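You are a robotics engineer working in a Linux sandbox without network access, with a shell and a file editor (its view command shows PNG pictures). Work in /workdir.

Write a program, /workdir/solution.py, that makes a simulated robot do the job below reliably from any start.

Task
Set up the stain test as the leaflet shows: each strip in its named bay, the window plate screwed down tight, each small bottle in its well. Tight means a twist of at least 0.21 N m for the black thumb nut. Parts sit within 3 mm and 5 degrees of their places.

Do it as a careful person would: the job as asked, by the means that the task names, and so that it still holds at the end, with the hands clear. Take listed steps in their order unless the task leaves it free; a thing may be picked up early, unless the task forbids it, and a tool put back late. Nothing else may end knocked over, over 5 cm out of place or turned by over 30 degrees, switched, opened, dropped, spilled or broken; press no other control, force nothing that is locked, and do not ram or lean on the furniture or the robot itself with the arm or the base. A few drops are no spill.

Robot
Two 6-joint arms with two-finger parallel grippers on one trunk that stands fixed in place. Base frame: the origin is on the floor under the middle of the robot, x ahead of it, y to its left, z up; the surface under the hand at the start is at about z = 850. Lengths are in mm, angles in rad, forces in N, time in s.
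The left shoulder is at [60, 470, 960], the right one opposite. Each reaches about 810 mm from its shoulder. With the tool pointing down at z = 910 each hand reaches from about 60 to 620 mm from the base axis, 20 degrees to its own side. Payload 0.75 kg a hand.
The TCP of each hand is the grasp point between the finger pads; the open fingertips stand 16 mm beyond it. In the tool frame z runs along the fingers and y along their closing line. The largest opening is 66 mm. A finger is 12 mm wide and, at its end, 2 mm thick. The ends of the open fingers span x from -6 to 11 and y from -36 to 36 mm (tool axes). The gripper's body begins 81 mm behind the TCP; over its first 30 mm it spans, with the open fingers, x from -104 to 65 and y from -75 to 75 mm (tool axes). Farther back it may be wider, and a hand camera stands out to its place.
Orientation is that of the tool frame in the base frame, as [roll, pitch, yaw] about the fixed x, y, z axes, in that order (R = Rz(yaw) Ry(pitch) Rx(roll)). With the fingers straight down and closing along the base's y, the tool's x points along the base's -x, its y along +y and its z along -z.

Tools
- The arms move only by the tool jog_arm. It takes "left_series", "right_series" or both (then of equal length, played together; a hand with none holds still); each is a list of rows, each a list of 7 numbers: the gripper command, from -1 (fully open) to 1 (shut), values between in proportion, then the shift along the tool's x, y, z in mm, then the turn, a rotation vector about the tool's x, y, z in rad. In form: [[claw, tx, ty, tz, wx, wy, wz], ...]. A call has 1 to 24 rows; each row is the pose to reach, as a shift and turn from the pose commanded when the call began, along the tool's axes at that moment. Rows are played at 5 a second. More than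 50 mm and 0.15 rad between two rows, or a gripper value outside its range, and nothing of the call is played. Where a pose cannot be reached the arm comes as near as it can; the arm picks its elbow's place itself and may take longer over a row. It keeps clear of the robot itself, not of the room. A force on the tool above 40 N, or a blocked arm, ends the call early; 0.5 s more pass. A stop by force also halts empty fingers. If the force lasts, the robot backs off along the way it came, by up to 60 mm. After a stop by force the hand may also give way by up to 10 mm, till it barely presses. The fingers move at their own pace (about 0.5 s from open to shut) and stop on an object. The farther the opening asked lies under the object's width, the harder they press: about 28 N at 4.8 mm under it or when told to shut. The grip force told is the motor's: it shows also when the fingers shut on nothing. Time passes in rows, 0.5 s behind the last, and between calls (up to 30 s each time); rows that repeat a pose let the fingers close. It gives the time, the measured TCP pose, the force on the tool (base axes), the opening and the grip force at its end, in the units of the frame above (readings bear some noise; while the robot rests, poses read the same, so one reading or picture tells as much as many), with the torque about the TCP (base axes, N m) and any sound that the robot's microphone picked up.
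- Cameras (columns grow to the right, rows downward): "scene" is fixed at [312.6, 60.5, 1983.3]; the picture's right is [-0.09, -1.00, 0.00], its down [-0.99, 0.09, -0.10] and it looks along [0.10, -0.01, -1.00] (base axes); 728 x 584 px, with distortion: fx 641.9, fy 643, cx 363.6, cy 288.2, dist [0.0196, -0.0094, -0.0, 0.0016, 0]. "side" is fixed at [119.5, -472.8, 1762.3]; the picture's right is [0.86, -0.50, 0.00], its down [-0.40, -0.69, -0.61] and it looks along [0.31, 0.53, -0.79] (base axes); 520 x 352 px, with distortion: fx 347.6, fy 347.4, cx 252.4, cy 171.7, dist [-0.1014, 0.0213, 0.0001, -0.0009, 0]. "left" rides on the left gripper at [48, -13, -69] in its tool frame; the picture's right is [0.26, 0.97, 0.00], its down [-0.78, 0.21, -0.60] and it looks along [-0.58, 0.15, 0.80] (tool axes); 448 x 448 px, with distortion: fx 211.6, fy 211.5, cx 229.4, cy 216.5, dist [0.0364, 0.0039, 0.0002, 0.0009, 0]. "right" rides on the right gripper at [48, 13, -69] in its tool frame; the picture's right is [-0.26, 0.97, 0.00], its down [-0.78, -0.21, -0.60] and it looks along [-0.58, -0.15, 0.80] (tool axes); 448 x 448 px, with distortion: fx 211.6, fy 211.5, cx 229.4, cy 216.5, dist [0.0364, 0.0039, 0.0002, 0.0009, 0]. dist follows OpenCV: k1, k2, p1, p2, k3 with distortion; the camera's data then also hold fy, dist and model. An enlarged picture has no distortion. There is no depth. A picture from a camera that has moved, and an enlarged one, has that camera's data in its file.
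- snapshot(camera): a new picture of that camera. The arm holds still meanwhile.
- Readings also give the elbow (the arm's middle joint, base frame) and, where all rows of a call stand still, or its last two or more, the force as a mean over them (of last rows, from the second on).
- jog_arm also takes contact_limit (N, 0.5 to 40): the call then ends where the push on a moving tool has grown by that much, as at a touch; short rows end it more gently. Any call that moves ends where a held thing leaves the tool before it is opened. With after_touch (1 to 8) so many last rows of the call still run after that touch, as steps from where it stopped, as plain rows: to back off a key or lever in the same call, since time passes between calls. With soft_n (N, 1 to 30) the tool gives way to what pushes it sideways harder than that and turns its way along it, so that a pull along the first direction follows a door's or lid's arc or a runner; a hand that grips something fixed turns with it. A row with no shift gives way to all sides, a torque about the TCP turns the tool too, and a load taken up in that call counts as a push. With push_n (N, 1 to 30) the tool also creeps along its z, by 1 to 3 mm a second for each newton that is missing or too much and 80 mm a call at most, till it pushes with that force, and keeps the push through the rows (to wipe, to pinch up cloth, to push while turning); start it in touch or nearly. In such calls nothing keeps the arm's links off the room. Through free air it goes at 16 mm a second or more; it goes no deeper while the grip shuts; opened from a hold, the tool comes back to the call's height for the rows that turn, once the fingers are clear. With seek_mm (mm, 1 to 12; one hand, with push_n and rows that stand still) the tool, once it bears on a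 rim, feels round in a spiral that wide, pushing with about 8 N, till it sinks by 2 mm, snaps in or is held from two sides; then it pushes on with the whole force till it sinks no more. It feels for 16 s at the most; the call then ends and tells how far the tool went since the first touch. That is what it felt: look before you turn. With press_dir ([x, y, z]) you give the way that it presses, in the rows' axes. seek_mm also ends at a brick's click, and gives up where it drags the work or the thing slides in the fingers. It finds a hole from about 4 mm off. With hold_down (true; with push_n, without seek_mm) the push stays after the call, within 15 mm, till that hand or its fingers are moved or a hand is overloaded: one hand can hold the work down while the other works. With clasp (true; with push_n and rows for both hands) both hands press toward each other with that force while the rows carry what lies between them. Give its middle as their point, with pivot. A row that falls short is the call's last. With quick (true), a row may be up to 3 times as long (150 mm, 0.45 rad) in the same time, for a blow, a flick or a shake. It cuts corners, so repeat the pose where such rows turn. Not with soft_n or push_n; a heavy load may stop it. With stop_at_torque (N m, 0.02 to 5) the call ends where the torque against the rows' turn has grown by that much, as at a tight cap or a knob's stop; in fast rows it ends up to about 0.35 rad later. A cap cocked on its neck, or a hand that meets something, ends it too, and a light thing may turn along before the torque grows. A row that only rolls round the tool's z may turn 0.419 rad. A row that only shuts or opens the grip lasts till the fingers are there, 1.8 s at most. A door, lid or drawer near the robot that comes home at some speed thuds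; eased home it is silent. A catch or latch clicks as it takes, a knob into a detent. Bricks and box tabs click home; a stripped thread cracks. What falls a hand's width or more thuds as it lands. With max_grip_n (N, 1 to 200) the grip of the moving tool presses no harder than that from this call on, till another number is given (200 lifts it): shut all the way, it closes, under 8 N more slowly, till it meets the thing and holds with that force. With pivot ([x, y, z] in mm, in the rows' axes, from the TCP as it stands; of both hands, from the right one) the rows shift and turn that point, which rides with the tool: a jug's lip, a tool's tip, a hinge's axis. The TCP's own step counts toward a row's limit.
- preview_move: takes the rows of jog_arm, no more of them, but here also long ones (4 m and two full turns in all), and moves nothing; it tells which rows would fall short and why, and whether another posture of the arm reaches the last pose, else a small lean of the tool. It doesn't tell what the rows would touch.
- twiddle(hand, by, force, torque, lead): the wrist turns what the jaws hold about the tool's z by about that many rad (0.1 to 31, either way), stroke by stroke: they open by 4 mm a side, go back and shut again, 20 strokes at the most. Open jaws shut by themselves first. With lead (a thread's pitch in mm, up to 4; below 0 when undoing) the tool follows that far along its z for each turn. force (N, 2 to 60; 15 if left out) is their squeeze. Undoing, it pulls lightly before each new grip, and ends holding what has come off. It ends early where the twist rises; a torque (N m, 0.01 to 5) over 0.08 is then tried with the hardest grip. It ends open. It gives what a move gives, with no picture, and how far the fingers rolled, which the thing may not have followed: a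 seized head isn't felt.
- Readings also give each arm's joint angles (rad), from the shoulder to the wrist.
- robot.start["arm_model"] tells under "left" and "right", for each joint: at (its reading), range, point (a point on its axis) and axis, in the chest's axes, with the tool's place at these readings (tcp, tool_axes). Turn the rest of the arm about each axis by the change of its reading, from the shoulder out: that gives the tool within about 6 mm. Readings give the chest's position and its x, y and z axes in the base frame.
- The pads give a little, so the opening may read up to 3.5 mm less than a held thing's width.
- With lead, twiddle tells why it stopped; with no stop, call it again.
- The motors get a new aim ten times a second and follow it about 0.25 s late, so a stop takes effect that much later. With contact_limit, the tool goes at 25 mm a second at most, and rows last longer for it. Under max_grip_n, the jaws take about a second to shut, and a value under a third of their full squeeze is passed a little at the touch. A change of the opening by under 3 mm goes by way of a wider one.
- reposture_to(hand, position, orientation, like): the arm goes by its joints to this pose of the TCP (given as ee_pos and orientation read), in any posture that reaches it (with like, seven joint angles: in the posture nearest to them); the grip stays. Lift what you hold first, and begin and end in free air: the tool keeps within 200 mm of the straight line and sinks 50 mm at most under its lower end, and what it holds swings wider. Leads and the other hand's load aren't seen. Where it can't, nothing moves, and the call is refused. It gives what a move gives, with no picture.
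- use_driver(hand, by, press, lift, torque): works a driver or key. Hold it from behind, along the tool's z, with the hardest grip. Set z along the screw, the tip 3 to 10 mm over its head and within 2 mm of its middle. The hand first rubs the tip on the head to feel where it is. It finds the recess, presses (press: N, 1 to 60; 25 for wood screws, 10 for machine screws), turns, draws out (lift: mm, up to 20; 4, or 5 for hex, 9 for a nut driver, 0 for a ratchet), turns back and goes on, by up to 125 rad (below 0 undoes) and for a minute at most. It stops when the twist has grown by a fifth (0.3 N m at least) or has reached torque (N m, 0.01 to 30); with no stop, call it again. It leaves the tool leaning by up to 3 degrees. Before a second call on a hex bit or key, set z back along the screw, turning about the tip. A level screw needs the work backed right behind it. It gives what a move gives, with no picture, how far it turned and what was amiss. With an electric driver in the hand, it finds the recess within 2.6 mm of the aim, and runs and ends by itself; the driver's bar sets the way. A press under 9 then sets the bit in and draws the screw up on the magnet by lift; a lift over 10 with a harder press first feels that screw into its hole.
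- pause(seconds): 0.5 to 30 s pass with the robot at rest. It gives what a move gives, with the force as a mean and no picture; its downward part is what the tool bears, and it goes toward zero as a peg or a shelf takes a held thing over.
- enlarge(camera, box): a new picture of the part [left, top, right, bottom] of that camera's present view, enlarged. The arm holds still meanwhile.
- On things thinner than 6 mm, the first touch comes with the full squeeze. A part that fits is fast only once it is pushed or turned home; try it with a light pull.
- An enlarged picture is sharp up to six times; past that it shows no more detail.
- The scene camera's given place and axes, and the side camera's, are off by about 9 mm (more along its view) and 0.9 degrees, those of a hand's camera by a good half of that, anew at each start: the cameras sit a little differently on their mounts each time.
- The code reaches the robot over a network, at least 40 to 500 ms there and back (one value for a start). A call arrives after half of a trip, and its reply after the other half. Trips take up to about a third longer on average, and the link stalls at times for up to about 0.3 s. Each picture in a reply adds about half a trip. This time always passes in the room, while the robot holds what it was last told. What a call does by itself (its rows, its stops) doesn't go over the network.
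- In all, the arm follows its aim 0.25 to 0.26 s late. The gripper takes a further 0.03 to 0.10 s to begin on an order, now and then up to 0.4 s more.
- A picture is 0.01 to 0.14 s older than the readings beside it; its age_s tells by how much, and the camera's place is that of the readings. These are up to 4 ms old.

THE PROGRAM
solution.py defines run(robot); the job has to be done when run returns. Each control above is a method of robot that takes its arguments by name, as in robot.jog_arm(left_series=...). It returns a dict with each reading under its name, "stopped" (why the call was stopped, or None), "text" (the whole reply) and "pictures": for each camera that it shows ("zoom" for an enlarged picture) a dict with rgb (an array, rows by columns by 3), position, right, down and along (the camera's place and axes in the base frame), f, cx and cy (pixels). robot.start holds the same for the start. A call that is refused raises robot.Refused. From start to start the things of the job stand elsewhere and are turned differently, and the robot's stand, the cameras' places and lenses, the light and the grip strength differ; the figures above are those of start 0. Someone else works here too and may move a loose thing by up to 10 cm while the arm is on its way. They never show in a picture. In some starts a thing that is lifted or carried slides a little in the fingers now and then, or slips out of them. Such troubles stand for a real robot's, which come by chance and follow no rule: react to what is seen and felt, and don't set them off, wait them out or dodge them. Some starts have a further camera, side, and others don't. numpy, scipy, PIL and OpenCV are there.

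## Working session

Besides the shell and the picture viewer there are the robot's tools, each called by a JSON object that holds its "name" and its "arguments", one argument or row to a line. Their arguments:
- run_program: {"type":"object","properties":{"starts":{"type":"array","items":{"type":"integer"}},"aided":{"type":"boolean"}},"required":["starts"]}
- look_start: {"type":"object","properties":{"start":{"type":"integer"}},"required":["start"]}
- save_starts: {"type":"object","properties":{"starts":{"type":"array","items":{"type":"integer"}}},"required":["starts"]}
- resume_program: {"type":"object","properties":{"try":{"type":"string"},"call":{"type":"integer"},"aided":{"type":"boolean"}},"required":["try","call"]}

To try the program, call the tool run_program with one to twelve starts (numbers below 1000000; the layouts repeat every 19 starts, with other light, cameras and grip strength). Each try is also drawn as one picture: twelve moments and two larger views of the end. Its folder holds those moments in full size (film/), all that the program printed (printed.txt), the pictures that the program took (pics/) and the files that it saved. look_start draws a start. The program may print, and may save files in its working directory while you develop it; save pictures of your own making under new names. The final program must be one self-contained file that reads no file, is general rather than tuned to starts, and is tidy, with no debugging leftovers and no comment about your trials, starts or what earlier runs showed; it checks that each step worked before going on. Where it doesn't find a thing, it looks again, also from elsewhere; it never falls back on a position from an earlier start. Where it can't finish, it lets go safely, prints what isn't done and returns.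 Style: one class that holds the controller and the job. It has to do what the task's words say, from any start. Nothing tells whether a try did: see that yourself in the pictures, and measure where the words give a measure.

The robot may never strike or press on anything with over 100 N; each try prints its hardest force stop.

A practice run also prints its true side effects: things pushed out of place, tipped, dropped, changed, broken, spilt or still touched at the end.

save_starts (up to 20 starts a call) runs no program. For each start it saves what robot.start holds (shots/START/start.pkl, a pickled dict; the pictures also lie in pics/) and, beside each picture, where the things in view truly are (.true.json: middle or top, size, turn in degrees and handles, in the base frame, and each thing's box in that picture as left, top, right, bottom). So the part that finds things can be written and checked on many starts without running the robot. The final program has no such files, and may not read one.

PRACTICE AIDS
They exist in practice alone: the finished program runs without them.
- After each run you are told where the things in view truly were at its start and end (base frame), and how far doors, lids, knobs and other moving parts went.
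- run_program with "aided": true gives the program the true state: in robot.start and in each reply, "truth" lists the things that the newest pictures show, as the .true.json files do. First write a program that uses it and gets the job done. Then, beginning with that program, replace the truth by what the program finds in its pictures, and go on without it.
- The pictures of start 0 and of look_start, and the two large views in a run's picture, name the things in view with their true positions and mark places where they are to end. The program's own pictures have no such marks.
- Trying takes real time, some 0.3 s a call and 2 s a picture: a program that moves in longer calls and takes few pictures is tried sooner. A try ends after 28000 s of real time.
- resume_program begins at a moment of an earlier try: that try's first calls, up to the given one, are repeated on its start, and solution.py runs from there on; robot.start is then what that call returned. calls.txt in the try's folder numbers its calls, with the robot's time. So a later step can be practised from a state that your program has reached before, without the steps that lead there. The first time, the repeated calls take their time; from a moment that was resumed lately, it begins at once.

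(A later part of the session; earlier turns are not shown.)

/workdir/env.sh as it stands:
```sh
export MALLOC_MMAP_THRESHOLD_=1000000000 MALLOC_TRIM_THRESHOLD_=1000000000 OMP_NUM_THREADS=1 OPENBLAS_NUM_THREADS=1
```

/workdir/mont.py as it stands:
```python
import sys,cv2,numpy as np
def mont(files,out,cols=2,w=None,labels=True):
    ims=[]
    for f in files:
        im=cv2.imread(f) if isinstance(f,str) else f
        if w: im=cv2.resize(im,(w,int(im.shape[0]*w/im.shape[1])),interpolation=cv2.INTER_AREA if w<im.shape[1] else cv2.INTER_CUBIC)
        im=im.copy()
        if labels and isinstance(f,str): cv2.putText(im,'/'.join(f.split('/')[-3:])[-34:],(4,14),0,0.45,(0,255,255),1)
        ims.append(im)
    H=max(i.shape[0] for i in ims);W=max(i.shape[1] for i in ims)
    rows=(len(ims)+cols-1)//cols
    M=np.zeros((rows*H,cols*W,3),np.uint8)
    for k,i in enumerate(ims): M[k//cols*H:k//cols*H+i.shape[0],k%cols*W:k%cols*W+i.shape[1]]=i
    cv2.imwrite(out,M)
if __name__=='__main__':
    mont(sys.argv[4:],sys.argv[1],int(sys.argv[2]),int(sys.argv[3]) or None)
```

```bash
cd /workdir; cut -c1-150 runs/020_start13/log.txt | grep -v -E 'grip|settle|swing' | head -120
```

```text
#763 t1341  left -287.9515604809425 6 0.0
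#766 t1350  see plank [-1.7 -2.6  0.1  0.   0.  -0.5] sh0.96 n184 
#770 t1355  see plank [-0.4  0.4  0.1  0.   0.1 -0.1] sh0.96 n148 
#775 t1362    held M[420 310  10] F[11 -8  0] w29.8 g26 lead[  3 -17   0  -4  -4   3]
#776 t1363  9 8.8 M[480 410  30] F[12 -9  0] w29.8 g26 lead[  2 -16  -3  -2   1   3]
#777 t1364  18 18.0 M[-220 -670   60] F[-16  10   0] w29.8 g26 lead[ 1 20 -9 -2  4  1]
#778 t1366  27 26.8 M[300  50  70] F[-9  5  0] w29.8 g26 lead[  2  22 -11  -3   6   5]
#779 t1367  36 36.0 M[280  60  30] F[-3  1  0] w29.8 g26 lead[  2  22 -11  -3   7   2]
#780 t1368  45 45.0 M[-200 -580   50] F[-13   8   0] w29.8 g26 lead[ 1 20 -7 -1  4  1]
#781 t1370  54 53.6 M[380 -50  80] F[-8  4  0] w29.8 g26 lead[  1  21 -10   0   7   7]
#782 t1371  63 62.7 M[-550 -380  100] F[-12   9   0] w29.8 g26 lead[-3 17 -4  1  1  6]
#783 t1372  72 71.8 M[-490 -290  100] F[-11   7   0] w29.8 g26 lead[-1 16 -1  0  2  5]
#784 t1374  81 80.7 M[330 -60  80] F[-3  1  0] w29.8 g26 lead[-1 15  0 -1  4  6]
#785 t1375  90 89.7 M[ 150 -120   60] F[-6  3  0] w29.8 g26 lead[ 1 16 -9 -2  6  7]
#786 t1376  99 99.0 M[ 210 -390  130] F[-9  5  0] w29.8 g26 lead[  2  21 -11  -1   7   3]
#787 t1378  108 108.3 M[ 210 -470   80] F[-8  3  0] w29.8 g26 lead[  2  21 -11   1   8  -4]
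#788 t1379  117 116.9 M[-380 -450  100] F[-14   8   0] w29.8 g25 lead[ 4 18 -5  2  2  4]
#789 t1380  126 126.1 M[ 230 -260   40] F[-7  2  1] w29.8 g26 lead[ 5 18 -5  3  1  0]
#790 t1382  135 134.7 M[-340 -470   90] F[-12   5   0] w29.8 g26 lead[ 6 18 -5  3 -1  8]
#791 t1383  144 143.8 M[  10 -540  100] F[-9  2  0] w29.8 g26 lead[ 7 18 -6  4 -1  6]
#792 t1384  153 152.8 M[310  30  60] F[  9 -12   0] w29.8 g26 lead[  7 -20  -7   4  -4   6]
#793 t1386  162 161.7 M[100 280  80] F[-1 -3 -3] w29.8 g26 lead[  8 -20  -7   3  -4   6]
#794 t1387  171 171.0 M[  70 -260   70] F[  9 -11   0] w29.8 g26 lead[  8 -23  10   3  -7   1]
#795 t1388  180 179.9 M[200 680  30] F[ 17 -12   1] w29.8 g26 lead[ -3 -18   2   4   3   1]
#796 t1390  189 189.0 M[ 50 390  70] F[ 17 -10   1] w29.8 g26 lead[ -3 -18   1   2   1   1]
#797 t1391  198 198.1 M[-540 -240   50] F[ 4 -2 -8] w29.8 g26 lead[ -2 -22   1   2   0   0]
#798 t1392  207 206.9 M[-510 -430   90] F[ 7 -3 -1] w29.8 g26 lead[ -2 -23  10   0  -6   3]
#799 t1394  216 215.7 M[-530 -370  100] F[ 7 -4 -1] w29.8 g26 lead[ -1 -24  11  -3  -9   7]
#803 t1404    held M[100 390   0] F[13 -8  0] w29.5 g26 lead[ -3 -17   3   0   1  -3]
#804 t1405  225 224.6 M[-180  -90   50] F[-13  11   0] w29.5 g26 lead[-3 22 -7 -5  4  7]
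#805 t1407  234 233.4 M[-180 -130   40] F[-7  6  0] w29.5 g26 lead[-4 22 -6 -5  4 11]
#806 t1408  243 242.2 M[-490 -520   70] F[-13  11   0] w29.5 g26 lead[-4 21 -5 -5  1 14]
#807 t1410  252 251.4 M[-450 -420   40] F[-11  10   0] w29.5 g26 lead[-4 17  1 -5 -4 11]
#808 t1411  261 260.5 M[370 200  70] F[-2  2  0] w29.5 g26 lead[-4 16  3 -3 -5  8]
#809 t1412  270 269.2 M[410 340  70] F[-4  4  0] w29.5 g26 lead[-4 16  4 -4 -2 14]
#810 t1414  279 278.5 M[500 200  80] F[-2  0  3] w29.5 g26 lead[-2 21  6 -6 -1 10]
#811 t1415  288 287.7 M[-320 -460   70] F[-14  11   0] w29.5 g25 lead[-2 17  0 -3 -2  6]
#812 t1416  297 296.4 M[90 60 50] F[-3  3  1] w29.5 g26 lead[-3 15  4 -2 -6 11]
#813 t1418  306 305.3 M[440 250  90] F[3 0 4] w29.5 g26 lead[-4 16  8 -1 -4 12]
#814 t1419  315 314.4 M[210 -20  70] F[2 0 5] w29.5 g26 lead[-3 15  8 -1 -2 10]
#815 t1420  324 323.3 M[  80 -280   60] F[ 5 -3  3] w29.5 g26 lead[-3 16  8 -2  4 14]
#816 t1422  333 332.4 M[-190 -310   90] F[-2  3  2] w29.5 g26 lead[-2 21  8 -2  4 11]
#817 t1423  342 341.4 M[-330 -540   90] F[-7  5  1] w29.5 g26 lead[-2 19 12 -4 -1 12]
#818 t1424  351 350.7 M[240 -80  50] F[ 4 -2 10] w29.5 g26 lead[-2 20  9 -2  0  7]
#819 t1425  360 359.4 M[460  70   0] F[12 -8 13] w29.5 g26 lead[-3 20 10 -2 -3 12]
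#820 t1427  369 368.2 M[-330 -130  130] F[2 0 8] w29.5 g26 lead[-3 23  4 -2  2 14]
#821 t1428  378 377.2 M[-390 -450   90] F[-3  3  1] w29.5 g26 lead[-2 23  5  1  0 15]
#822 t1430  387 386.8 M[-210 -680   90] F[-11   9   0] w29.5 g26 lead[-1 22  6  0 -6  4]
#823 t1431  396 395.5 M[  90 -300   80] F[ 3 -1 11] w29.5 g26 lead[ 0 22 11 -1 -9 10]
#824 t1432  405 404.2 M[20 80 60] F[ 14 -10   1] w29.5 g26 lead[  0 -19   6   0  -6  15]
#825 t1434  414 413.4 M[-100  150   80] F[13 -9  0] w29.5 g27 lead[  1 -18   8  -2  -8  12]
#826 t1435  423 422.7 M[ 220 -170   90] F[10 -7  0] w29.5 g26 lead[  1 -20   7  -2  -9   6]
#827 t1436  432 431.6 M[550 360  50] F[ 15 -10   2] w29.5 g26 lead[  0 -18   5  -2  -7   7]
#831 t1447    held M[110 280 -10] F[ 16 -10   0] w29.7 g26 lead[ -2 -16   3   0   1  -1]
#832 t1448  441 440.6 M[250 190 100] F[-6  4  0] w29.7 g26 lead[-2 22  3 -1  2  8]
#833 t1449  450 449.5 M[-380 -450   90] F[-15  13   0] w29.7 g26 lead[-2 19 -2 -1 -4 12]
#834 t1451  459 458.4 M[230 350  30] F[-9  7  0] w29.7 g26 lead[ 4 19 -1 -4 -4 12]
#835 t1452  468 467.5 M[ -30 -270   90] F[-18  13   0] w29.7 g26 lead[ 4 21 -5 -4 -5 12]
#836 t1453  477 476.8 M[410 -20  30] F[-13   9   0] w29.7 g26 lead[ 3 21 -5 -2 -8  5]
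#837 t1454  486 485.3 M[440 350  30] F[-7  6  5] w29.7 g26 lead[ 4 21 -6 -2 -8 14]
#838 t1456  495 494.0 M[240 230 100] F[-16  11   0] w29.7 g26 lead[ 4 23 -8 -1 -9 19]
#839 t1457  504 503.1 M[360   0 240] F[-9  4  1] w29.7 g26 lead[ 4 22 -7  0  0 16]
#840 t1458  506 505.0 M[  10 -410  230] F[-17  10   0] w29.7 g26 lead[ 4 21 -4  1 -2 18]
#841 t1459  508 506.7 M[140 -50 240] F[-15   9   0] w29.7 g26 lead[ 4 20 -2  1 -7 23]
#842 t1460  510 508.4 M[ -30 -170  260] F[-16  10   0] w29.7 g26 lead[ 4 20 -2  2 -6 29]
#843 t1462  512 510.5 M[ -50 -220  300] F[-16  10   0] w29.7 g26 lead[ 4 18  0  3 -8 27]
#844 t1463  514 512.4 M[ -20 -390  360] F[-17  10   0] w29.7 g26 lead[ 4 19  0  4 -6 28]
#845 t1464  516 514.3 M[ -60 -160  410] F[-14  10   0] w29.7 g26 lead[-3 19 -1  3 -5 30]
#846 t1465  518 516.2 M[110 -20 420] F[-6  4  3] w29.7 g25 lead[-3 18  0  3 -6 32]
#847 t1466  520 518.0 M[-70  90 460] F[-7  5  2] w29.7 g26 lead[-3 18  0  3 -5 35]
#848 t1467  522 519.7 M[ 60 330 470] F[-3  3  4] w29.7 g26 lead[-3 17  2  3 -7 40]
#849 t1469  524 521.8 M[180 350 500] F[0 0 7] w29.7 g26 lead[-3 17  2  3 -6 38]
#850 t1470  526 523.7 M[170 380 530] F[0 0 6] w29.7 g26 lead[-3 17  1  2 -5 40]
#854 t1474  done [('plate', [466, 47, 920], -90.0, 0), ('b nut', [466, -78, 934], 86.0, 0), ('b nut', [467, 172, 933], -54.0, 0), ('plank', [466, 47, 
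#855 t1479  right -270.3254534272293 3 19.99999999999997
#857 t1484  see plank [-0.1  0.2 -0.  -0.   0.  -0.2] sh0.92 n222 
#867 t1495  see plank [-0.3 -0.6 -0.1 -0.   0.  -0. ] sh0.86 n124 
#872 t1501    held M[ 70  20 -10] F[8 6 0] w30.0 g26 lead[ -1 -16   1   0  -1   2]
#873 t1502  9 8.8 M[-100  350  150] F[16 12  0] w30.0 g26 lead[  3 -19   4  -1  -4   4]
#874 t1504  18 18.0 M[-150  570  150] F[18 14  0] w30.1 g26 lead[  3 -20   4  -1  -4   0]
#875 t1505  27 27.0 M[-280  430   90] F[16 12  0] w30.1 g25 lead[  2 -21   5   1  -6   0]
#876 t1506  36 35.8 M[-220  420  110] F[15 13  0] w29.5 g25 lead[  3 -19   3  -1  -4   4]
#877 t1508  45 45.1 M[-100  200   60] F[10  9  0] w29.5 g25 lead[  2 -19   5   0  -8  -1]
#878 t1509  54 53.3 M[ 160 -380   80] F[ 5  5 -3] w29.5 g26 lead[  3 -19   4  -8  -1  16]
#879 t1510  63 63.2 M[ 380 -140   80] F[-11 -11  -1] w29.4 g25 lead[ -1  22 -12   1   2  -7]
#880 t1512  72 72.0 M[310 -80 120] F[-11 -11   0] w29.4 g25 lead[  0  22 -12  -1   2  -3]
#881 t1513  81 80.8 M[ 350 -140  170] F[-13 -15   0] w29.4 g25 lead[ 1 19 -8 -6 -2  3]
#882 t1514  90 89.5 M[  0 -90 150] F[-11 -15   0] w29.4 g25 lead[  1  24 -18  -7   9   8]
#883 t1516  99 98.3 M[  10 -120  110] F[-15 -17   0] w29.4 g25 lead[  3  21 -11 -13   4  14]
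#884 t1517  108 108.4 M[700 -30 160] F[-17 -20  -1] w29.4 g25 lead[  1  13   3  -9 -10  -4]
#887 t1524    held M[  70 -240  -70] F[-10  -8   0] w29.9 g26 lead[-3 20 -4  0 -3  2]
#888 t1526  117 116.9 M[-210  610  180] F[16 11  4] w29.9 g26 lead[  2 -10  -4  -4   5   4]
#889 t1527  126 124.8 M[-60 100 160] F[14 11  2] w29.9 g27 lead[  2 -17  10  -4  -9  21]
#890 t1528  135 134.0 M[-110   70  140] F[11  9  3] w29.9 g26 lead[  2 -20  16  -3 -17  17]
#891 t1530  144 143.0 M[-340  290  120] F[12 12  3] w29.9 g26 lead[  3 -19  13  -6 -14  21]
#892 t1531  153 152.1 M[100  90 100] F[7 6 0] w29.9 g26 lead[  4 -12   2 -10  -1  21]
#893 t1532  162 161.6 M[ 30  80 110] F[-4 -6  2] w29.9 g26 lead[ 1 23 -4 -1 -2  8]
#894 t1534  171 170.3 M[130  20 160] F[-9 -9  0] w29.9 g26 lead[ 2 24 -6 -5  1 14]
#895 t1535  180 179.4 M[ 450 -130  180] F[-10 -13   0] w29.9 g26 lead[  1  28 -13  -1   9  10]
#896 t1536  189 188.1 M[130 -80 210] F[-11 -11   0] w29.9 g26 lead[  1  27 -13  -1   9  15]
#897 t1538  191 190.1 M[100 -90 220] F[-12 -14   0] w29.9 g26 lead[  2  30 -18  -2  15  14]
#898 t1539  193 192.7 M[  0 110  30] F[-6 -8  2] w29.9 g26 lead[ 1 24 -7  0  2  4]
#899 t1540  202 201.2 M[130 -40 220] F[-11 -14   0] w29.9 g26 lead[ 1 25 -9 -3  4 15]
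#900 t1541  204 202.8 M[-30 -50 190] F[-10 -13   0] w29.9 g26 lead[  2  29 -15  -2  10  19]
#901 t1542  213 212.2 M[ 200 -250  240] F[-15 -17   0] w29.9 g26 lead[  0  28 -14   2   9  10]
#902 t1544  215 214.0 M[ -60 -210  200] F[-12 -14   0] w29.9 g26 lead[ 1 25 -8 -2  3 19]
#903 t1545  216 215.1 M[ 160 -180  220] F[-14 -17   0] w29.9 g26 lead[ 2 24 -7 -5  2 18]
#906 t1552    held M[ 180 -480 -120] F[-17 -12   0] w29.8 g26 lead[-2 21 -7  1  1  4]
#907 t1553  225 224.3 M[-300  360  250] F[18 14  2] w29.8 g26 lead[  3 -13  -6  -3   4  16]
#908 t1554  227 225.9 M[-10  10 180] F[11  7  0] w29.8 g26 lead[  4 -13  -6  -3  -7  21]
#909 t1556  236 234.9 M[-30 190 220] F[14 10  1] w29.8 g26 lead[  3 -22  11  -2 -14  20]
#910 t1557  238 236.8 M[-230  190  230] F[14 11  1] w29.8 g26 lead[  3 -23  12  -2 -16  22]
#911 t1558  240 238.9 M[150 -40 210] F[4 3 0] w29.8 g26 lead[  3 -22  11  -3 -14  21]
#912 t1559  242 241.0 M[-80 200 190] F[12  8  0] w29.8 g26 lead[  3 -25  16  -2 -20  18]
#913 t1560  251 250.4 M[-230  490  160] F[14 11  1] w29.8 g26 lead[  4 -19   5  -5  -9  14]
#914 t1562  260 259.0 M[-230  530  190] F[10  7  3] w29.8 g27 lead[  4 -20  12  -9 -16  22]
#915 t1563  269 267.8 M[ 260 -300  160] F[-4 -4 -8] w29.8 g26 lead[  4 -18   5 -12 -10  27]
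#916 t1564  278 277.1 M[ 310 -290  200] F[-14 -15   0] w29.8 g26 lead[  3  19  -3 -11 -10  21]
#917 t1566  287 286.7 M[480 -40 210] F[-14 -16   0] w29.8 g26 lead[ 1 19 -5 -7 -7  7]
#918 t1567  289 288.6 M[540   0 190] F[-14 -17   0] w29.8 g26 lead[ 1 20 -7 -6 -4  8]
```

```bash
cd /workdir && cut -c1-150 runs/020_start13/log.txt | grep -v -E 'grip|settle|swing' | tail -n +121 | cut -c1-90
```

```text
#919 t1568  298 297.8 M[ 540 -190  210] F[-16 -17   0] w29.8 g26 lead[  1  16   1  -8 -12 
#920 t1569  300 299.2 M[170 140 260] F[-16 -20   0] w29.8 g26 lead[  2  18  -3 -10 -20  18
#921 t1570  302 301.7 M[ 550 -110  230] F[-14 -16   0] w29.8 g26 lead[ 0 19 -6 -5 -4  6]
#922 t1572  304 303.3 M[-110  410  130] F[-2 -3  1] w29.8 g26 lead[  2  17   0 -11 -10  17
#923 t1573  313 312.5 M[ 520 -260  290] F[-14 -17   0] w29.8 g26 lead[ 1 18 -4 -8 -5 11]
#924 t1574  315 314.0 M[260 120 240] F[-11 -15   0] w29.8 g26 lead[ 1 20 -8 -7 -1 19]
#925 t1575  317 316.2 M[ 40  30 230] F[-10 -12   0] w29.8 g26 lead[-1 17 -3 -8 -5 17]
#926 t1576  319 318.6 M[ 530 -260  280] F[-16 -19   0] w29.8 g26 lead[ -4  15   2  -8 -10 
#927 t1577  321 320.5 M[ 470 -220  280] F[-17 -17   0] w29.8 g26 lead[ -5  16  -1 -10  -7 
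#928 t1578  323 322.4 M[ 520 -150  250] F[-15 -18   0] w29.8 g26 lead[ 1 17 -2 -9 -6 13]
#929 t1580  324 323.7 M[ 470 -140  220] F[-16 -19   0] w29.8 g26 lead[ 0 15  1 -8 -9  8]
#932 t1587    held M[ 110 -470 -150] F[-19 -13   0] w29.9 g26 lead[ -3  13   7   2 -11  -1
#933 t1588  333 332.1 M[-10 630 310] F[16 10  2] w29.9 g26 lead[  4 -22  11  -8 -11  18]
#934 t1589  335 334.4 M[-70 630 280] F[16 10  2] w29.9 g26 lead[  3 -18   3  -6  -2  13]
#935 t1590  337 335.8 M[ 60 280 340] F[11  5  0] w29.9 g26 lead[  3 -22  12  -6 -12  22]
#936 t1592  339 338.1 M[-110  350  260] F[13 10  1] w29.9 g26 lead[  2 -19   7  -4  -6  16
#937 t1593  341 339.8 M[-240  290  320] F[14 10  1] w29.9 g26 lead[  3 -19   6  -5  -5  23
#938 t1594  343 341.9 M[-30 290 350] F[10  7  1] w29.9 g26 lead[  2 -21  10  -1 -10  19]
#939 t1595  345 343.6 M[-70 370 350] F[13  9  2] w29.9 g26 lead[  3 -25  18  -4 -19  25]
#940 t1596  347 345.8 M[ 50 200 310] F[5 4 0] w29.9 g26 lead[  2 -26  20  -3 -21  20]
#941 t1597  349 347.8 M[-90 560 270] F[12  9  2] w29.9 g26 lead[  2 -22  13  -2 -12  20]
#942 t1598  351 349.4 M[-80 310 310] F[13  9  1] w29.9 g26 lead[  3 -25  18  -4 -18  28]
#943 t1599  353 351.5 M[ 60 310 390] F[12  8  1] w29.9 g26 lead[  3 -21  11  -6 -11  30]
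#944 t1600  355 353.4 M[ 30 280 340] F[9 6 0] w29.9 g26 lead[  4 -24  16  -8 -16  31]
#945 t1602  357 355.7 M[-140  540  400] F[14 10  3] w29.9 g26 lead[  3 -25  18  -4 -19  24
#946 t1603  359 357.9 M[230 170 340] F[6 5 0] w29.9 g26 lead[  2 -18   5  -2  -4  19]
#947 t1604  361 359.7 M[ 60 450 390] F[12  9  2] w29.9 g26 lead[  3 -19   9  -7  -8  27]
#948 t1605  363 360.9 M[160 260 570] F[ 4  2 -2] w29.9 g26 lead[  3 -21   9  -8  -8  42]
#952 t1610  done [('plate', [466, 47, 920], -90.0, 0), ('b nut', [465, -78, 933], 91.0, 0)
```

```bash
cd /workdir && . ./env.sh
rm -f v/a.png; python mont.py v/a.png 2 582 runs/018_start13/d139_seat.jpg runs/018_start13/d139_plank.jpg runs/018_start13/d110_seat.jpg runs/018_start13/d047_seat.jpg
```

```text
(no output)
```

View /workdir/v/a.png

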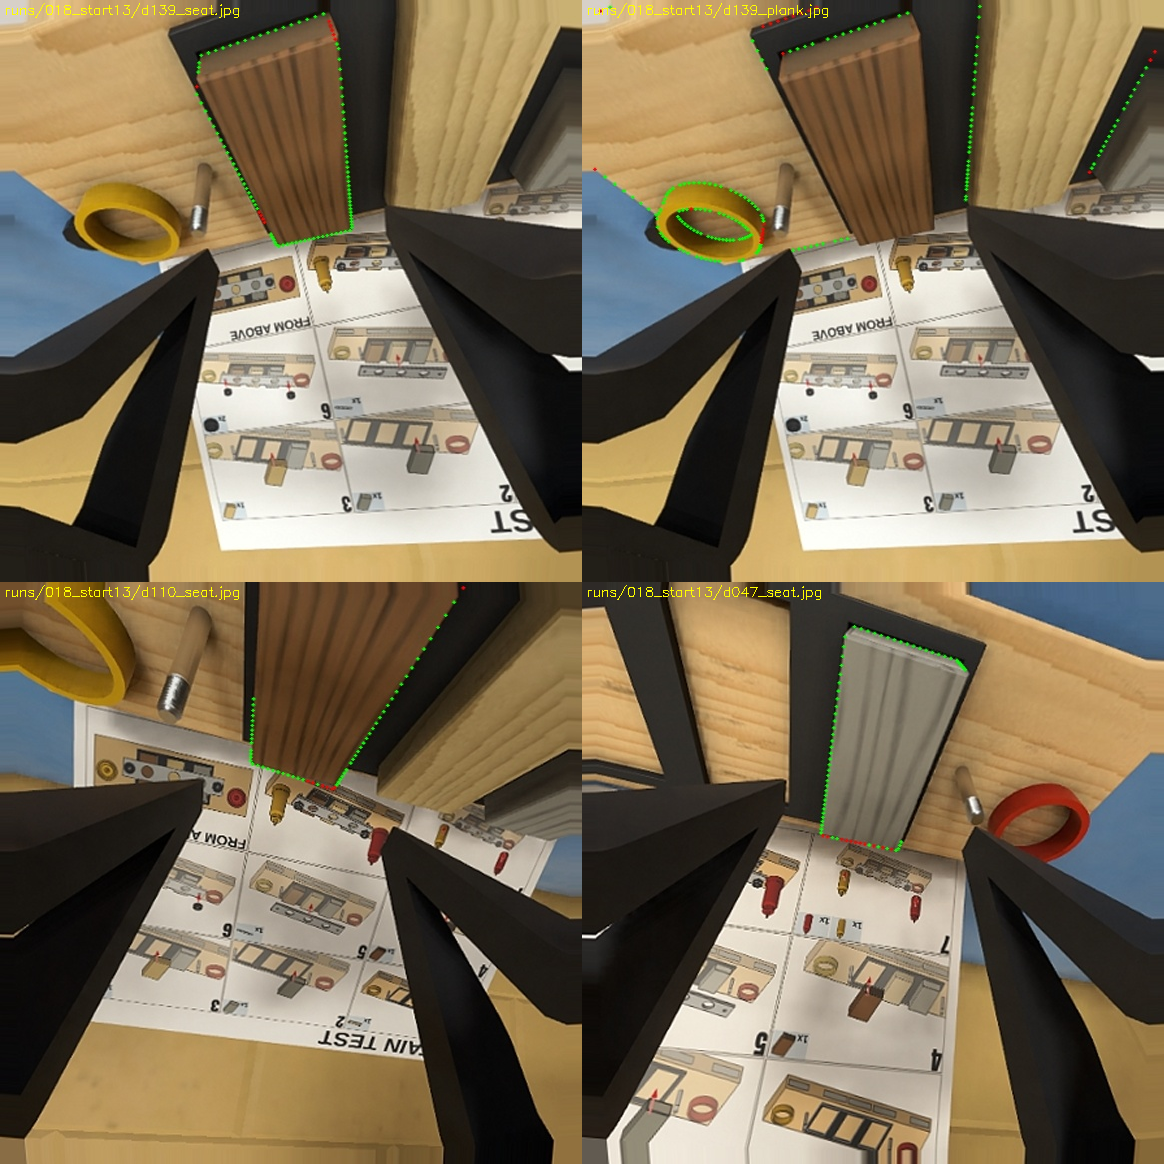

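```bash
cd /workdir && . ./env.sh && grep -v -E 'swing|grip' runs/018_start13/log.txt | awk '{n=substr($1,2)+0} n>=672 && n<=740' | cut -c1-130
```

```text
#672 t1057  STATE survey
#672 t1057  PLAN mustard bottle right n1 c2.4 lean 15 off 0 to [ 482.8 -137.3  890. ] 0.4s
#674 t1062  see mustard [ 0.3 -1.9  0.2 -0.2  0.3  0. ] sh1.00 n68 
#676 t1066  settle 2 [-0.6 -1.2 -2.  -0.2  0.1  0. ] bias [  1 -23   1   1  -2  -3]
#677 t1067  settle 1 [ 1.4 -1.1  1.  -0.1  0.  -0.2] bias [ -2 -22  -3   0   2  -4]
#678 t1067  see mustard [-1.1 -1.5  1.5  0.  -0.2 -0. ] sh0.95 n82 
#680 t1070  settle 2 [ 0.2  0.1  0.7  0.   0.2 -0.1] bias [ -4 -19  -3   3   4  -2]
#684 t1074  load [ 0.4  0.2  0.1 -0.2  0.4  0. ] sh0.96 n64 
#684 t1074  PLAN mustard bottle right n1 c1.6 lean 15 off -1 to [ 482.8 -137.3  890. ] 0.2s
#686 t1081  settle 1 [-0.3 -0.9 -1.2  0.3 -0.2 -0. ] bias [  0 -17   3   3  -9  -3]
#687 t1081  see plank [-0.2  1.5  0.9  0.2 -0.  -0. ] sh0.83 n98 
#687 t1081  load [-0.1 -0.  -0.   0.2 -0.5  0. ] sh0.70 n44 
#692 t1087  settle 5 [ 0.6  0.   3.   0.2 -0.7 -0. ] bias [  0 -37   3  -1  -5  -2]
#695 t1090  see plank [ 0.4 -0.2 -0.1 -0.  -0.   0. ] sh0.93 n80 
#695 t1090  load [ 0.5  0.3 -0.   1.4 -2.6 -0. ] sh0.86 n31 
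#695 t1090  MISFIT mustard 3.5 3.7 TRUE [21, -185, 111] y6 t0
#698 t1093  see plank [-0.4  0.2 -0.   0.  -0.  -0. ] sh0.79 n101 
#698 t1093  load [-1.1 -0.6  0.1  0.8 -1.4 -0. ] sh0.78 n46 
#703 t1100  settle 5 [ 1.  -1.  -1.8  0.1  0.1 -0.2] bias [  2 -35  -2   2  -1  -1]
#708 t1113  see plank [ 0.5 -0.   0.2 -0.  -0.   0. ] sh0.67 n80 
#708 t1113  load [-0.1  0.1 -1.5 -1.9  3.4  0. ] sh0.71 n32 
#708 t1113  MISFIT mustard 0.9 15.3 TRUE [25, -183, 125] y5 t9
#711 t1116  see plank [-0.1  0.8  0.5  0.1  0.   0. ] sh0.76 n95 
#711 t1116  load [-0.1  0.  -0.2 -0.3  0.7  0. ] sh0.66 n42 
#715 t1121  settle 4 [-0.3 -0.6  1.   0.   0.1  0.1] bias [  0 -33  -6   2   4   1]
#720 t1134  see plank [-0.3 -0.4 -0.2 -0.   0.  -0. ] sh0.68 n82 
#720 t1134  load [ 0.7  0.4  2.4 -2.3  3.9  0. ] sh0.84 n39 
#720 t1134  MISFIT mustard 1.7 16.3 TRUE [28, -182, 123] y3 t11
#723 t1137  see plank [-0.3  0.3  0.2  0.1 -0.  -0. ] sh0.81 n111 
#723 t1137  load [ 1.   0.6 -0.3 -0.8  1.4  0. ] sh0.72 n49 
#725 t1141  settle 2 [-0.5 -0.4 -0.5  0.2 -0.   0.1] bias [ -2 -32  -1   3  -6   0]
#729 t1147  see plank [ 0.1 -0.5 -0.2 -0.  -0.   0. ] sh0.92 n77 
#729 t1147  load [ 0.7  0.2 -0.   1.3 -2.1 -0. ] sh0.77 n33 
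#729 t1147  MISFIT mustard 4.0 3.8 TRUE [22, -185, 111] y4 t1
#732 t1151  see plank [-0.4  0.5  0.2  0.1 -0.  -0. ] sh0.81 n103 
#736 t1156  PLAN mustard bottle right n1 c1.9 lean 19 off -2 to [ 482.4 -137.   890. ] 0.2s
#739 t1160  settle 2 [-0.4  0.6 -1.9 -0.3 -0.  -0.1] bias [ -1 -28  -7  -3  -2   0]
#740 t1160  see plank [ 0.1  0.4  0.4  0.1 -0.  -0. ] sh0.79 n98 
#740 t1160  load [-1.1 -0.7 -0.1  0.6 -1.1 -0. ] sh0.70 n44 
```

```bash
cd /workdir && . ./env.sh && rm -f v/a.png; python mont.py v/a.png 2 582 runs/018_start13/d684_load.jpg runs/018_start13/d687_load.jpg runs/018_start13/d695_load.jpg runs/018_start13/d708_load.jpg
```

```text
(no output)
```

View /workdir/v/a.png

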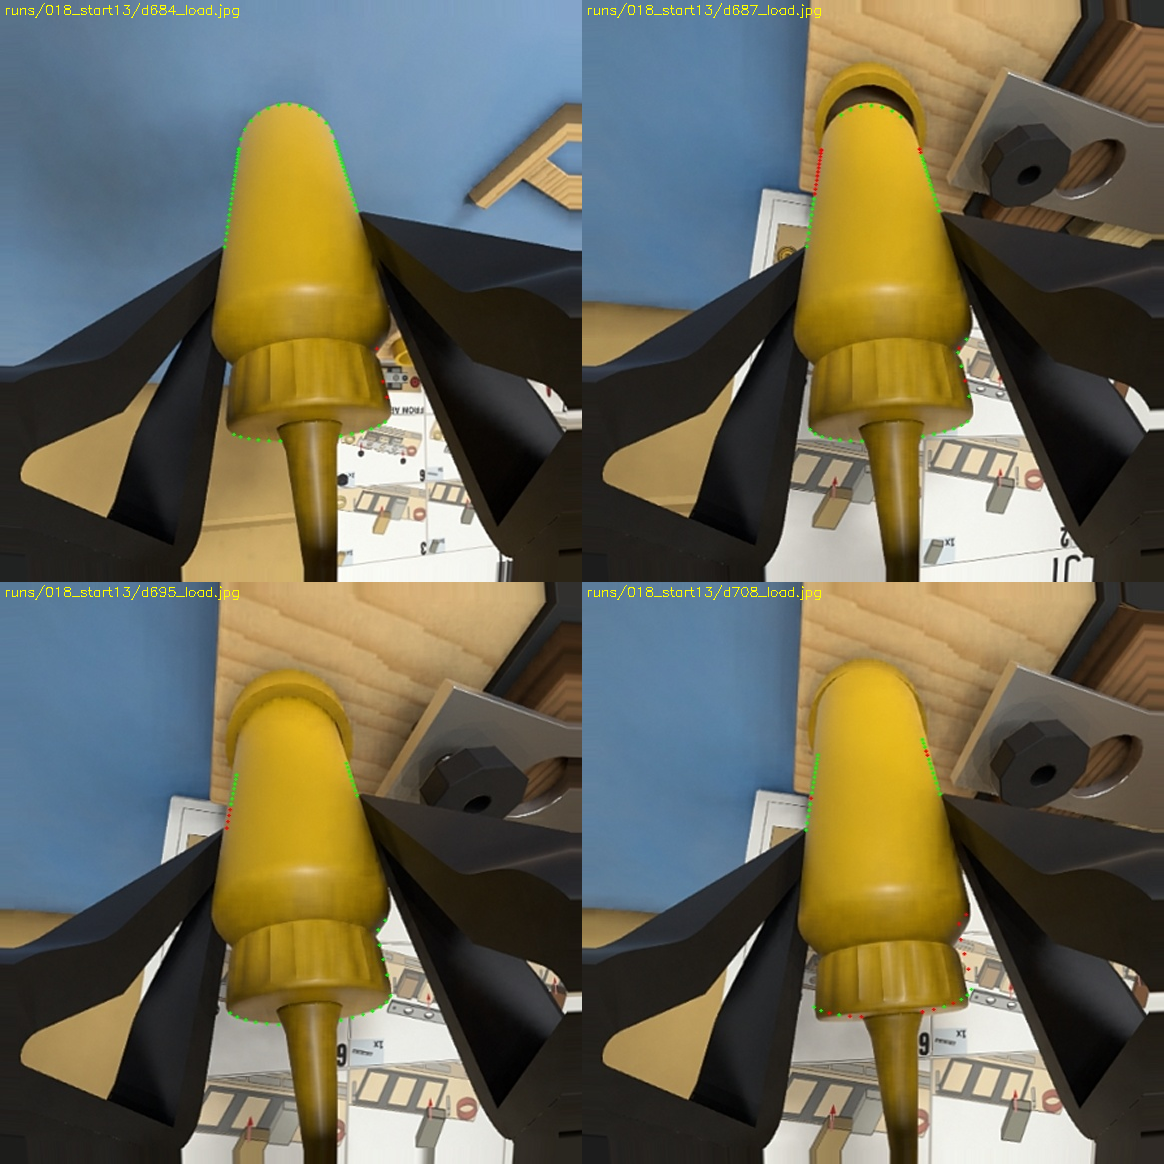

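```bash
cd /workdir && grep -E 'MISFIT|SEAT' runs/018_start13/log.txt | cut -c1-100 | awk '{n=substr($1,2)+0} n<=620'; grep -v -E 'swing|grip' runs/018_start13/log.txt | awk '{n=substr($1,2)+0} n>=460 && n<=485' | cut -c1-130
```

```text
#42 t87  MISFIT plastic 1.2 -1.5 TRUE [1, 76, 53] y-90 t0
#47 t94  MISFIT plastic 0.6 0.7 TRUE [1, 75, 53] y-90 t0
#47 t94  SEAT plastic strip True [ 0.6 -0.3 -1.  -1.2 -1.3  0. ] sh0.94 n98
#73 t142  MISFIT pine st 1.0 -1.3 TRUE [0, 0, 53] y90 t0
#78 t148  MISFIT pine st 0.0 -0.9 TRUE [0, 0, 53] y90 t0
#78 t148  SEAT pine strip True [ 0.  -0.1 -2.   1.2 -0.7 -0.1] sh1.00 n65
#105 t199  MISFIT composi 0.6 -0.8 TRUE [0, -75, 53] y90 t0
#110 t205  MISFIT composi 2.9 0.8 TRUE [0, -75, 53] y90 t0
#110 t205  SEAT composite strip False [ 2.8  1.  -1.3  3.9 -0.4  0.3] sh0.88 n54
#134 t244  MISFIT composi 0.6 -1.1 TRUE [1, -74, 53] y90 t0
#139 t250  MISFIT composi 0.7 3.4 TRUE [1, -74, 53] y90 t0
#139 t250  SEAT composite strip False [-0.6  0.   0.7 -0.3  3.   0.5] sh0.88 n95
#161 t287  MISFIT composi 1.0 -0.9 TRUE [1, -75, 53] y90 t0
#166 t293  MISFIT composi 0.5 4.0 TRUE [1, -75, 53] y90 t0
#166 t293  SEAT composite strip False [-0.2  0.6  1.8  0.5  2.2  0.3] sh0.86 n94
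#188 t330  MISFIT composi 2.4 -1.5 TRUE [1, -75, 53] y90 t0
#193 t336  MISFIT composi 0.1 3.2 TRUE [1, -75, 53] y90 t0
#193 t336  SEAT composite strip False [ 0.1  0.1  0.4 -0.8  2.8  0.3] sh0.90 n99
#216 t374  MISFIT composi 2.4 -1.5 TRUE [1, -75, 53] y90 t0
#221 t380  MISFIT composi 0.3 4.0 TRUE [1, -75, 53] y90 t0
#221 t380  SEAT composite strip False [-0.1  0.5  1.9  0.3  2.3  0.2] sh0.85 n93
#244 t418  MISFIT composi 0.5 -0.9 TRUE [1, -74, 53] y90 t0
#249 t424  MISFIT composi 0.3 3.9 TRUE [1, -74, 53] y90 t0
#249 t424  SEAT composite strip False [-0.1  0.3  1.2  0.7  2.7  0.2] sh0.87 n95
#275 t466  MISFIT composi 2.3 -1.7 TRUE [1, -74, 53] y90 t0
#280 t472  MISFIT composi 0.4 3.5 TRUE [1, -74, 53] y90 t0
#280 t472  SEAT composite strip False [0.1 0.6 1.1 0.2 2.6 0.2] sh0.89 n96
#303 t510  MISFIT composi 0.7 -1.3 TRUE [1, -74, 54] y91 t0
#308 t515  MISFIT composi 1.2 2.5 TRUE [1, -75, 53] y91 t0
#308 t515  SEAT composite strip True [-0.5  1.3  1.1  2.8  0.2  0.2] sh0.89 n71
#334 t557  MISFIT window  3.0 1.7 TRUE [-1, 1, 73] y-90 t1
#342 t568  MISFIT window  3.4 1.7 TRUE [-1, 1, 73] y-89 t0
#353 t582  MISFIT window  3.3 1.5 TRUE [0, 1, 72] y-90 t1
#360 t590  MISFIT window  3.3 1.5 TRUE [0, 1, 72] y-89 t0
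#377 t610  MISFIT window  3.2 1.8 TRUE [0, 1, 73] y-90 t0
#387 t621  MISFIT window  2.7 4.4 TRUE [0, 0, 73] y-90 t2
#394 t630  MISFIT window  3.2 2.5 TRUE [0, 1, 72] y-89 t1
#406 t646  MISFIT window  2.9 1.8 TRUE [0, 1, 72] y-89 t0
#424 t667  MISFIT window  3.3 7.0 TRUE [-1, 1, 78] y-89 t0
#434 t680  MISFIT window  3.2 1.6 TRUE [-1, 1, 73] y-90 t0
#442 t692  MISFIT window  3.4 7.1 TRUE [0, 1, 76] y-90 t1
#453 t704  MISFIT window  2.7 7.6 TRUE [0, 0, 73] y-90 t2
#468 t722  MISFIT window  2.6 5.3 TRUE [-1, 0, 73] y-89 t2
#478 t733  MISFIT window  1.6 6.8 TRUE [1, -1, 78] y-89 t0
#483 t740  MISFIT window  1.3 7.3 TRUE [1, -1, 78] y-89 t0
#483 t740  SEAT window plate False [ 1.   0.8  5.7 -0.5 -0.8 -0. ] sh0.97 n176
#507 t775  MISFIT window  2.8 3.2 TRUE [0, 1, 73] y-90 t1
#519 t788  MISFIT window  2.9 6.1 TRUE [0, 1, 74] y-90 t2
#527 t800  MISFIT window  1.8 5.7 TRUE [0, 0, 73] y-90 t2
#532 t806  MISFIT window  1.8 -0.6 TRUE [0, 0, 70] y-90 t0
#532 t806  SEAT window plate True [ 0.1  1.9 -1.2 -0.1  0.7 -0. ] sh0.98 n167
#579 t895  MISFIT thumb n 3.9 5.3 TRUE [2, 123, 96] y19 t5
#586 t903  MISFIT thumb n 0.2 -1.0 TRUE [-1, 125, 90] y19 t0
#591 t910  MISFIT thumb n 0.3 0.4 TRUE [-1, 125, 90] y19 t0
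#591 t910  SEAT thumb nut True [-0.2  0.3  0.4 -0.1 -0.2 -0.1] sh1.00 n42
#614 t945  MISFIT thumb n 0.3 -0.9 TRUE [1, -125, 90] y92 t0
#619 t952  MISFIT thumb n 0.6 -1.0 TRUE [1, -125, 90] y92 t0
#619 t952  SEAT thumb nut True [ 0.1  0.7 -1.   0.2  0.1  0.3] sh0.94 n50
#460 t713  PLAN window plate left n1 c3.8 lean 22 off -1 to [460.9  46.1 921. ] 0.0s
#463 t717  settle 2 [ 0.5  1.  -3.1  0.   0.3  0.2] bias [  0 -29  -9  -6  -3   0]
#464 t717  see plank [ 0.4 -0.  -0.1  0.  -0.  -0. ] sh0.93 n33 
#464 t717  load [ 0.  -0.4 -0.2  0.  -0.   0. ] sh0.92 n180 
#465 t719  settle 1 [ 0.3  0.6  1.6 -0.4 -0.3 -0. ] bias [  1 -35  -1  -9 -11   5]
#468 t722  see plank [ 0.2  0.3 -0.1 -0.   0.   0.1] sh0.99 n62 
#468 t722  load [-0.   0.8  0.3 -2.4 -0.  -0. ] sh0.92 n167 
#468 t722  MISFIT window  2.6 5.3 TRUE [-1, 0, 73] y-89 t2
#471 t725  see plank [ 0.2 -0.1  0.4  0.  -0.  -0.1] sh0.92 n37 
#471 t725  load [ 0.1 -1.  -0.   0.2 -0.   0. ] sh0.89 n162 
#475 t730  settle 4 [-0.3  0.1  1.8 -0.  -0.2 -0.1] bias [ -2 -33 -11  -4  -6  -1]
#478 t733  see plank [ 0.2  0.2 -0.4  0.1 -0.   0.1] sh0.97 n53 
#478 t733  load [-0.1  1.1  0.1 -0.9  0.  -0.1] sh0.92 n166 
#478 t733  MISFIT window  1.6 6.8 TRUE [1, -1, 78] y-89 t0
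#483 t740  see plank [ 0.2  0.  -0.   0.   0.   0. ] sh0.91 n181 
#483 t740  MISFIT window  1.3 7.3 TRUE [1, -1, 78] y-89 t0
#483 t740  SEAT window plate False [ 1.   0.8  5.7 -0.5 -0.8 -0. ] sh0.97 n176
#485 t746  STATE survey
#485 t746  PLAN window plate left n1 c6.1 lean 25 off 0 to [461.3  46.2 921. ] 0.1s
```

```bash
cd /workdir && . ./env.sh && rm -f v/a.png; python mont.py v/a.png 2 640 runs/018_start13/d532_seat.jpg runs/018_start13/d532_plank.jpg runs/018_start13/d342_load.jpg runs/018_start13/d342_plank.jpg; ls runs/018_start13/pics | head -5
```

```text
000_left.json
000_left.png
000_right.json
000_right.png
000_scene.json
```

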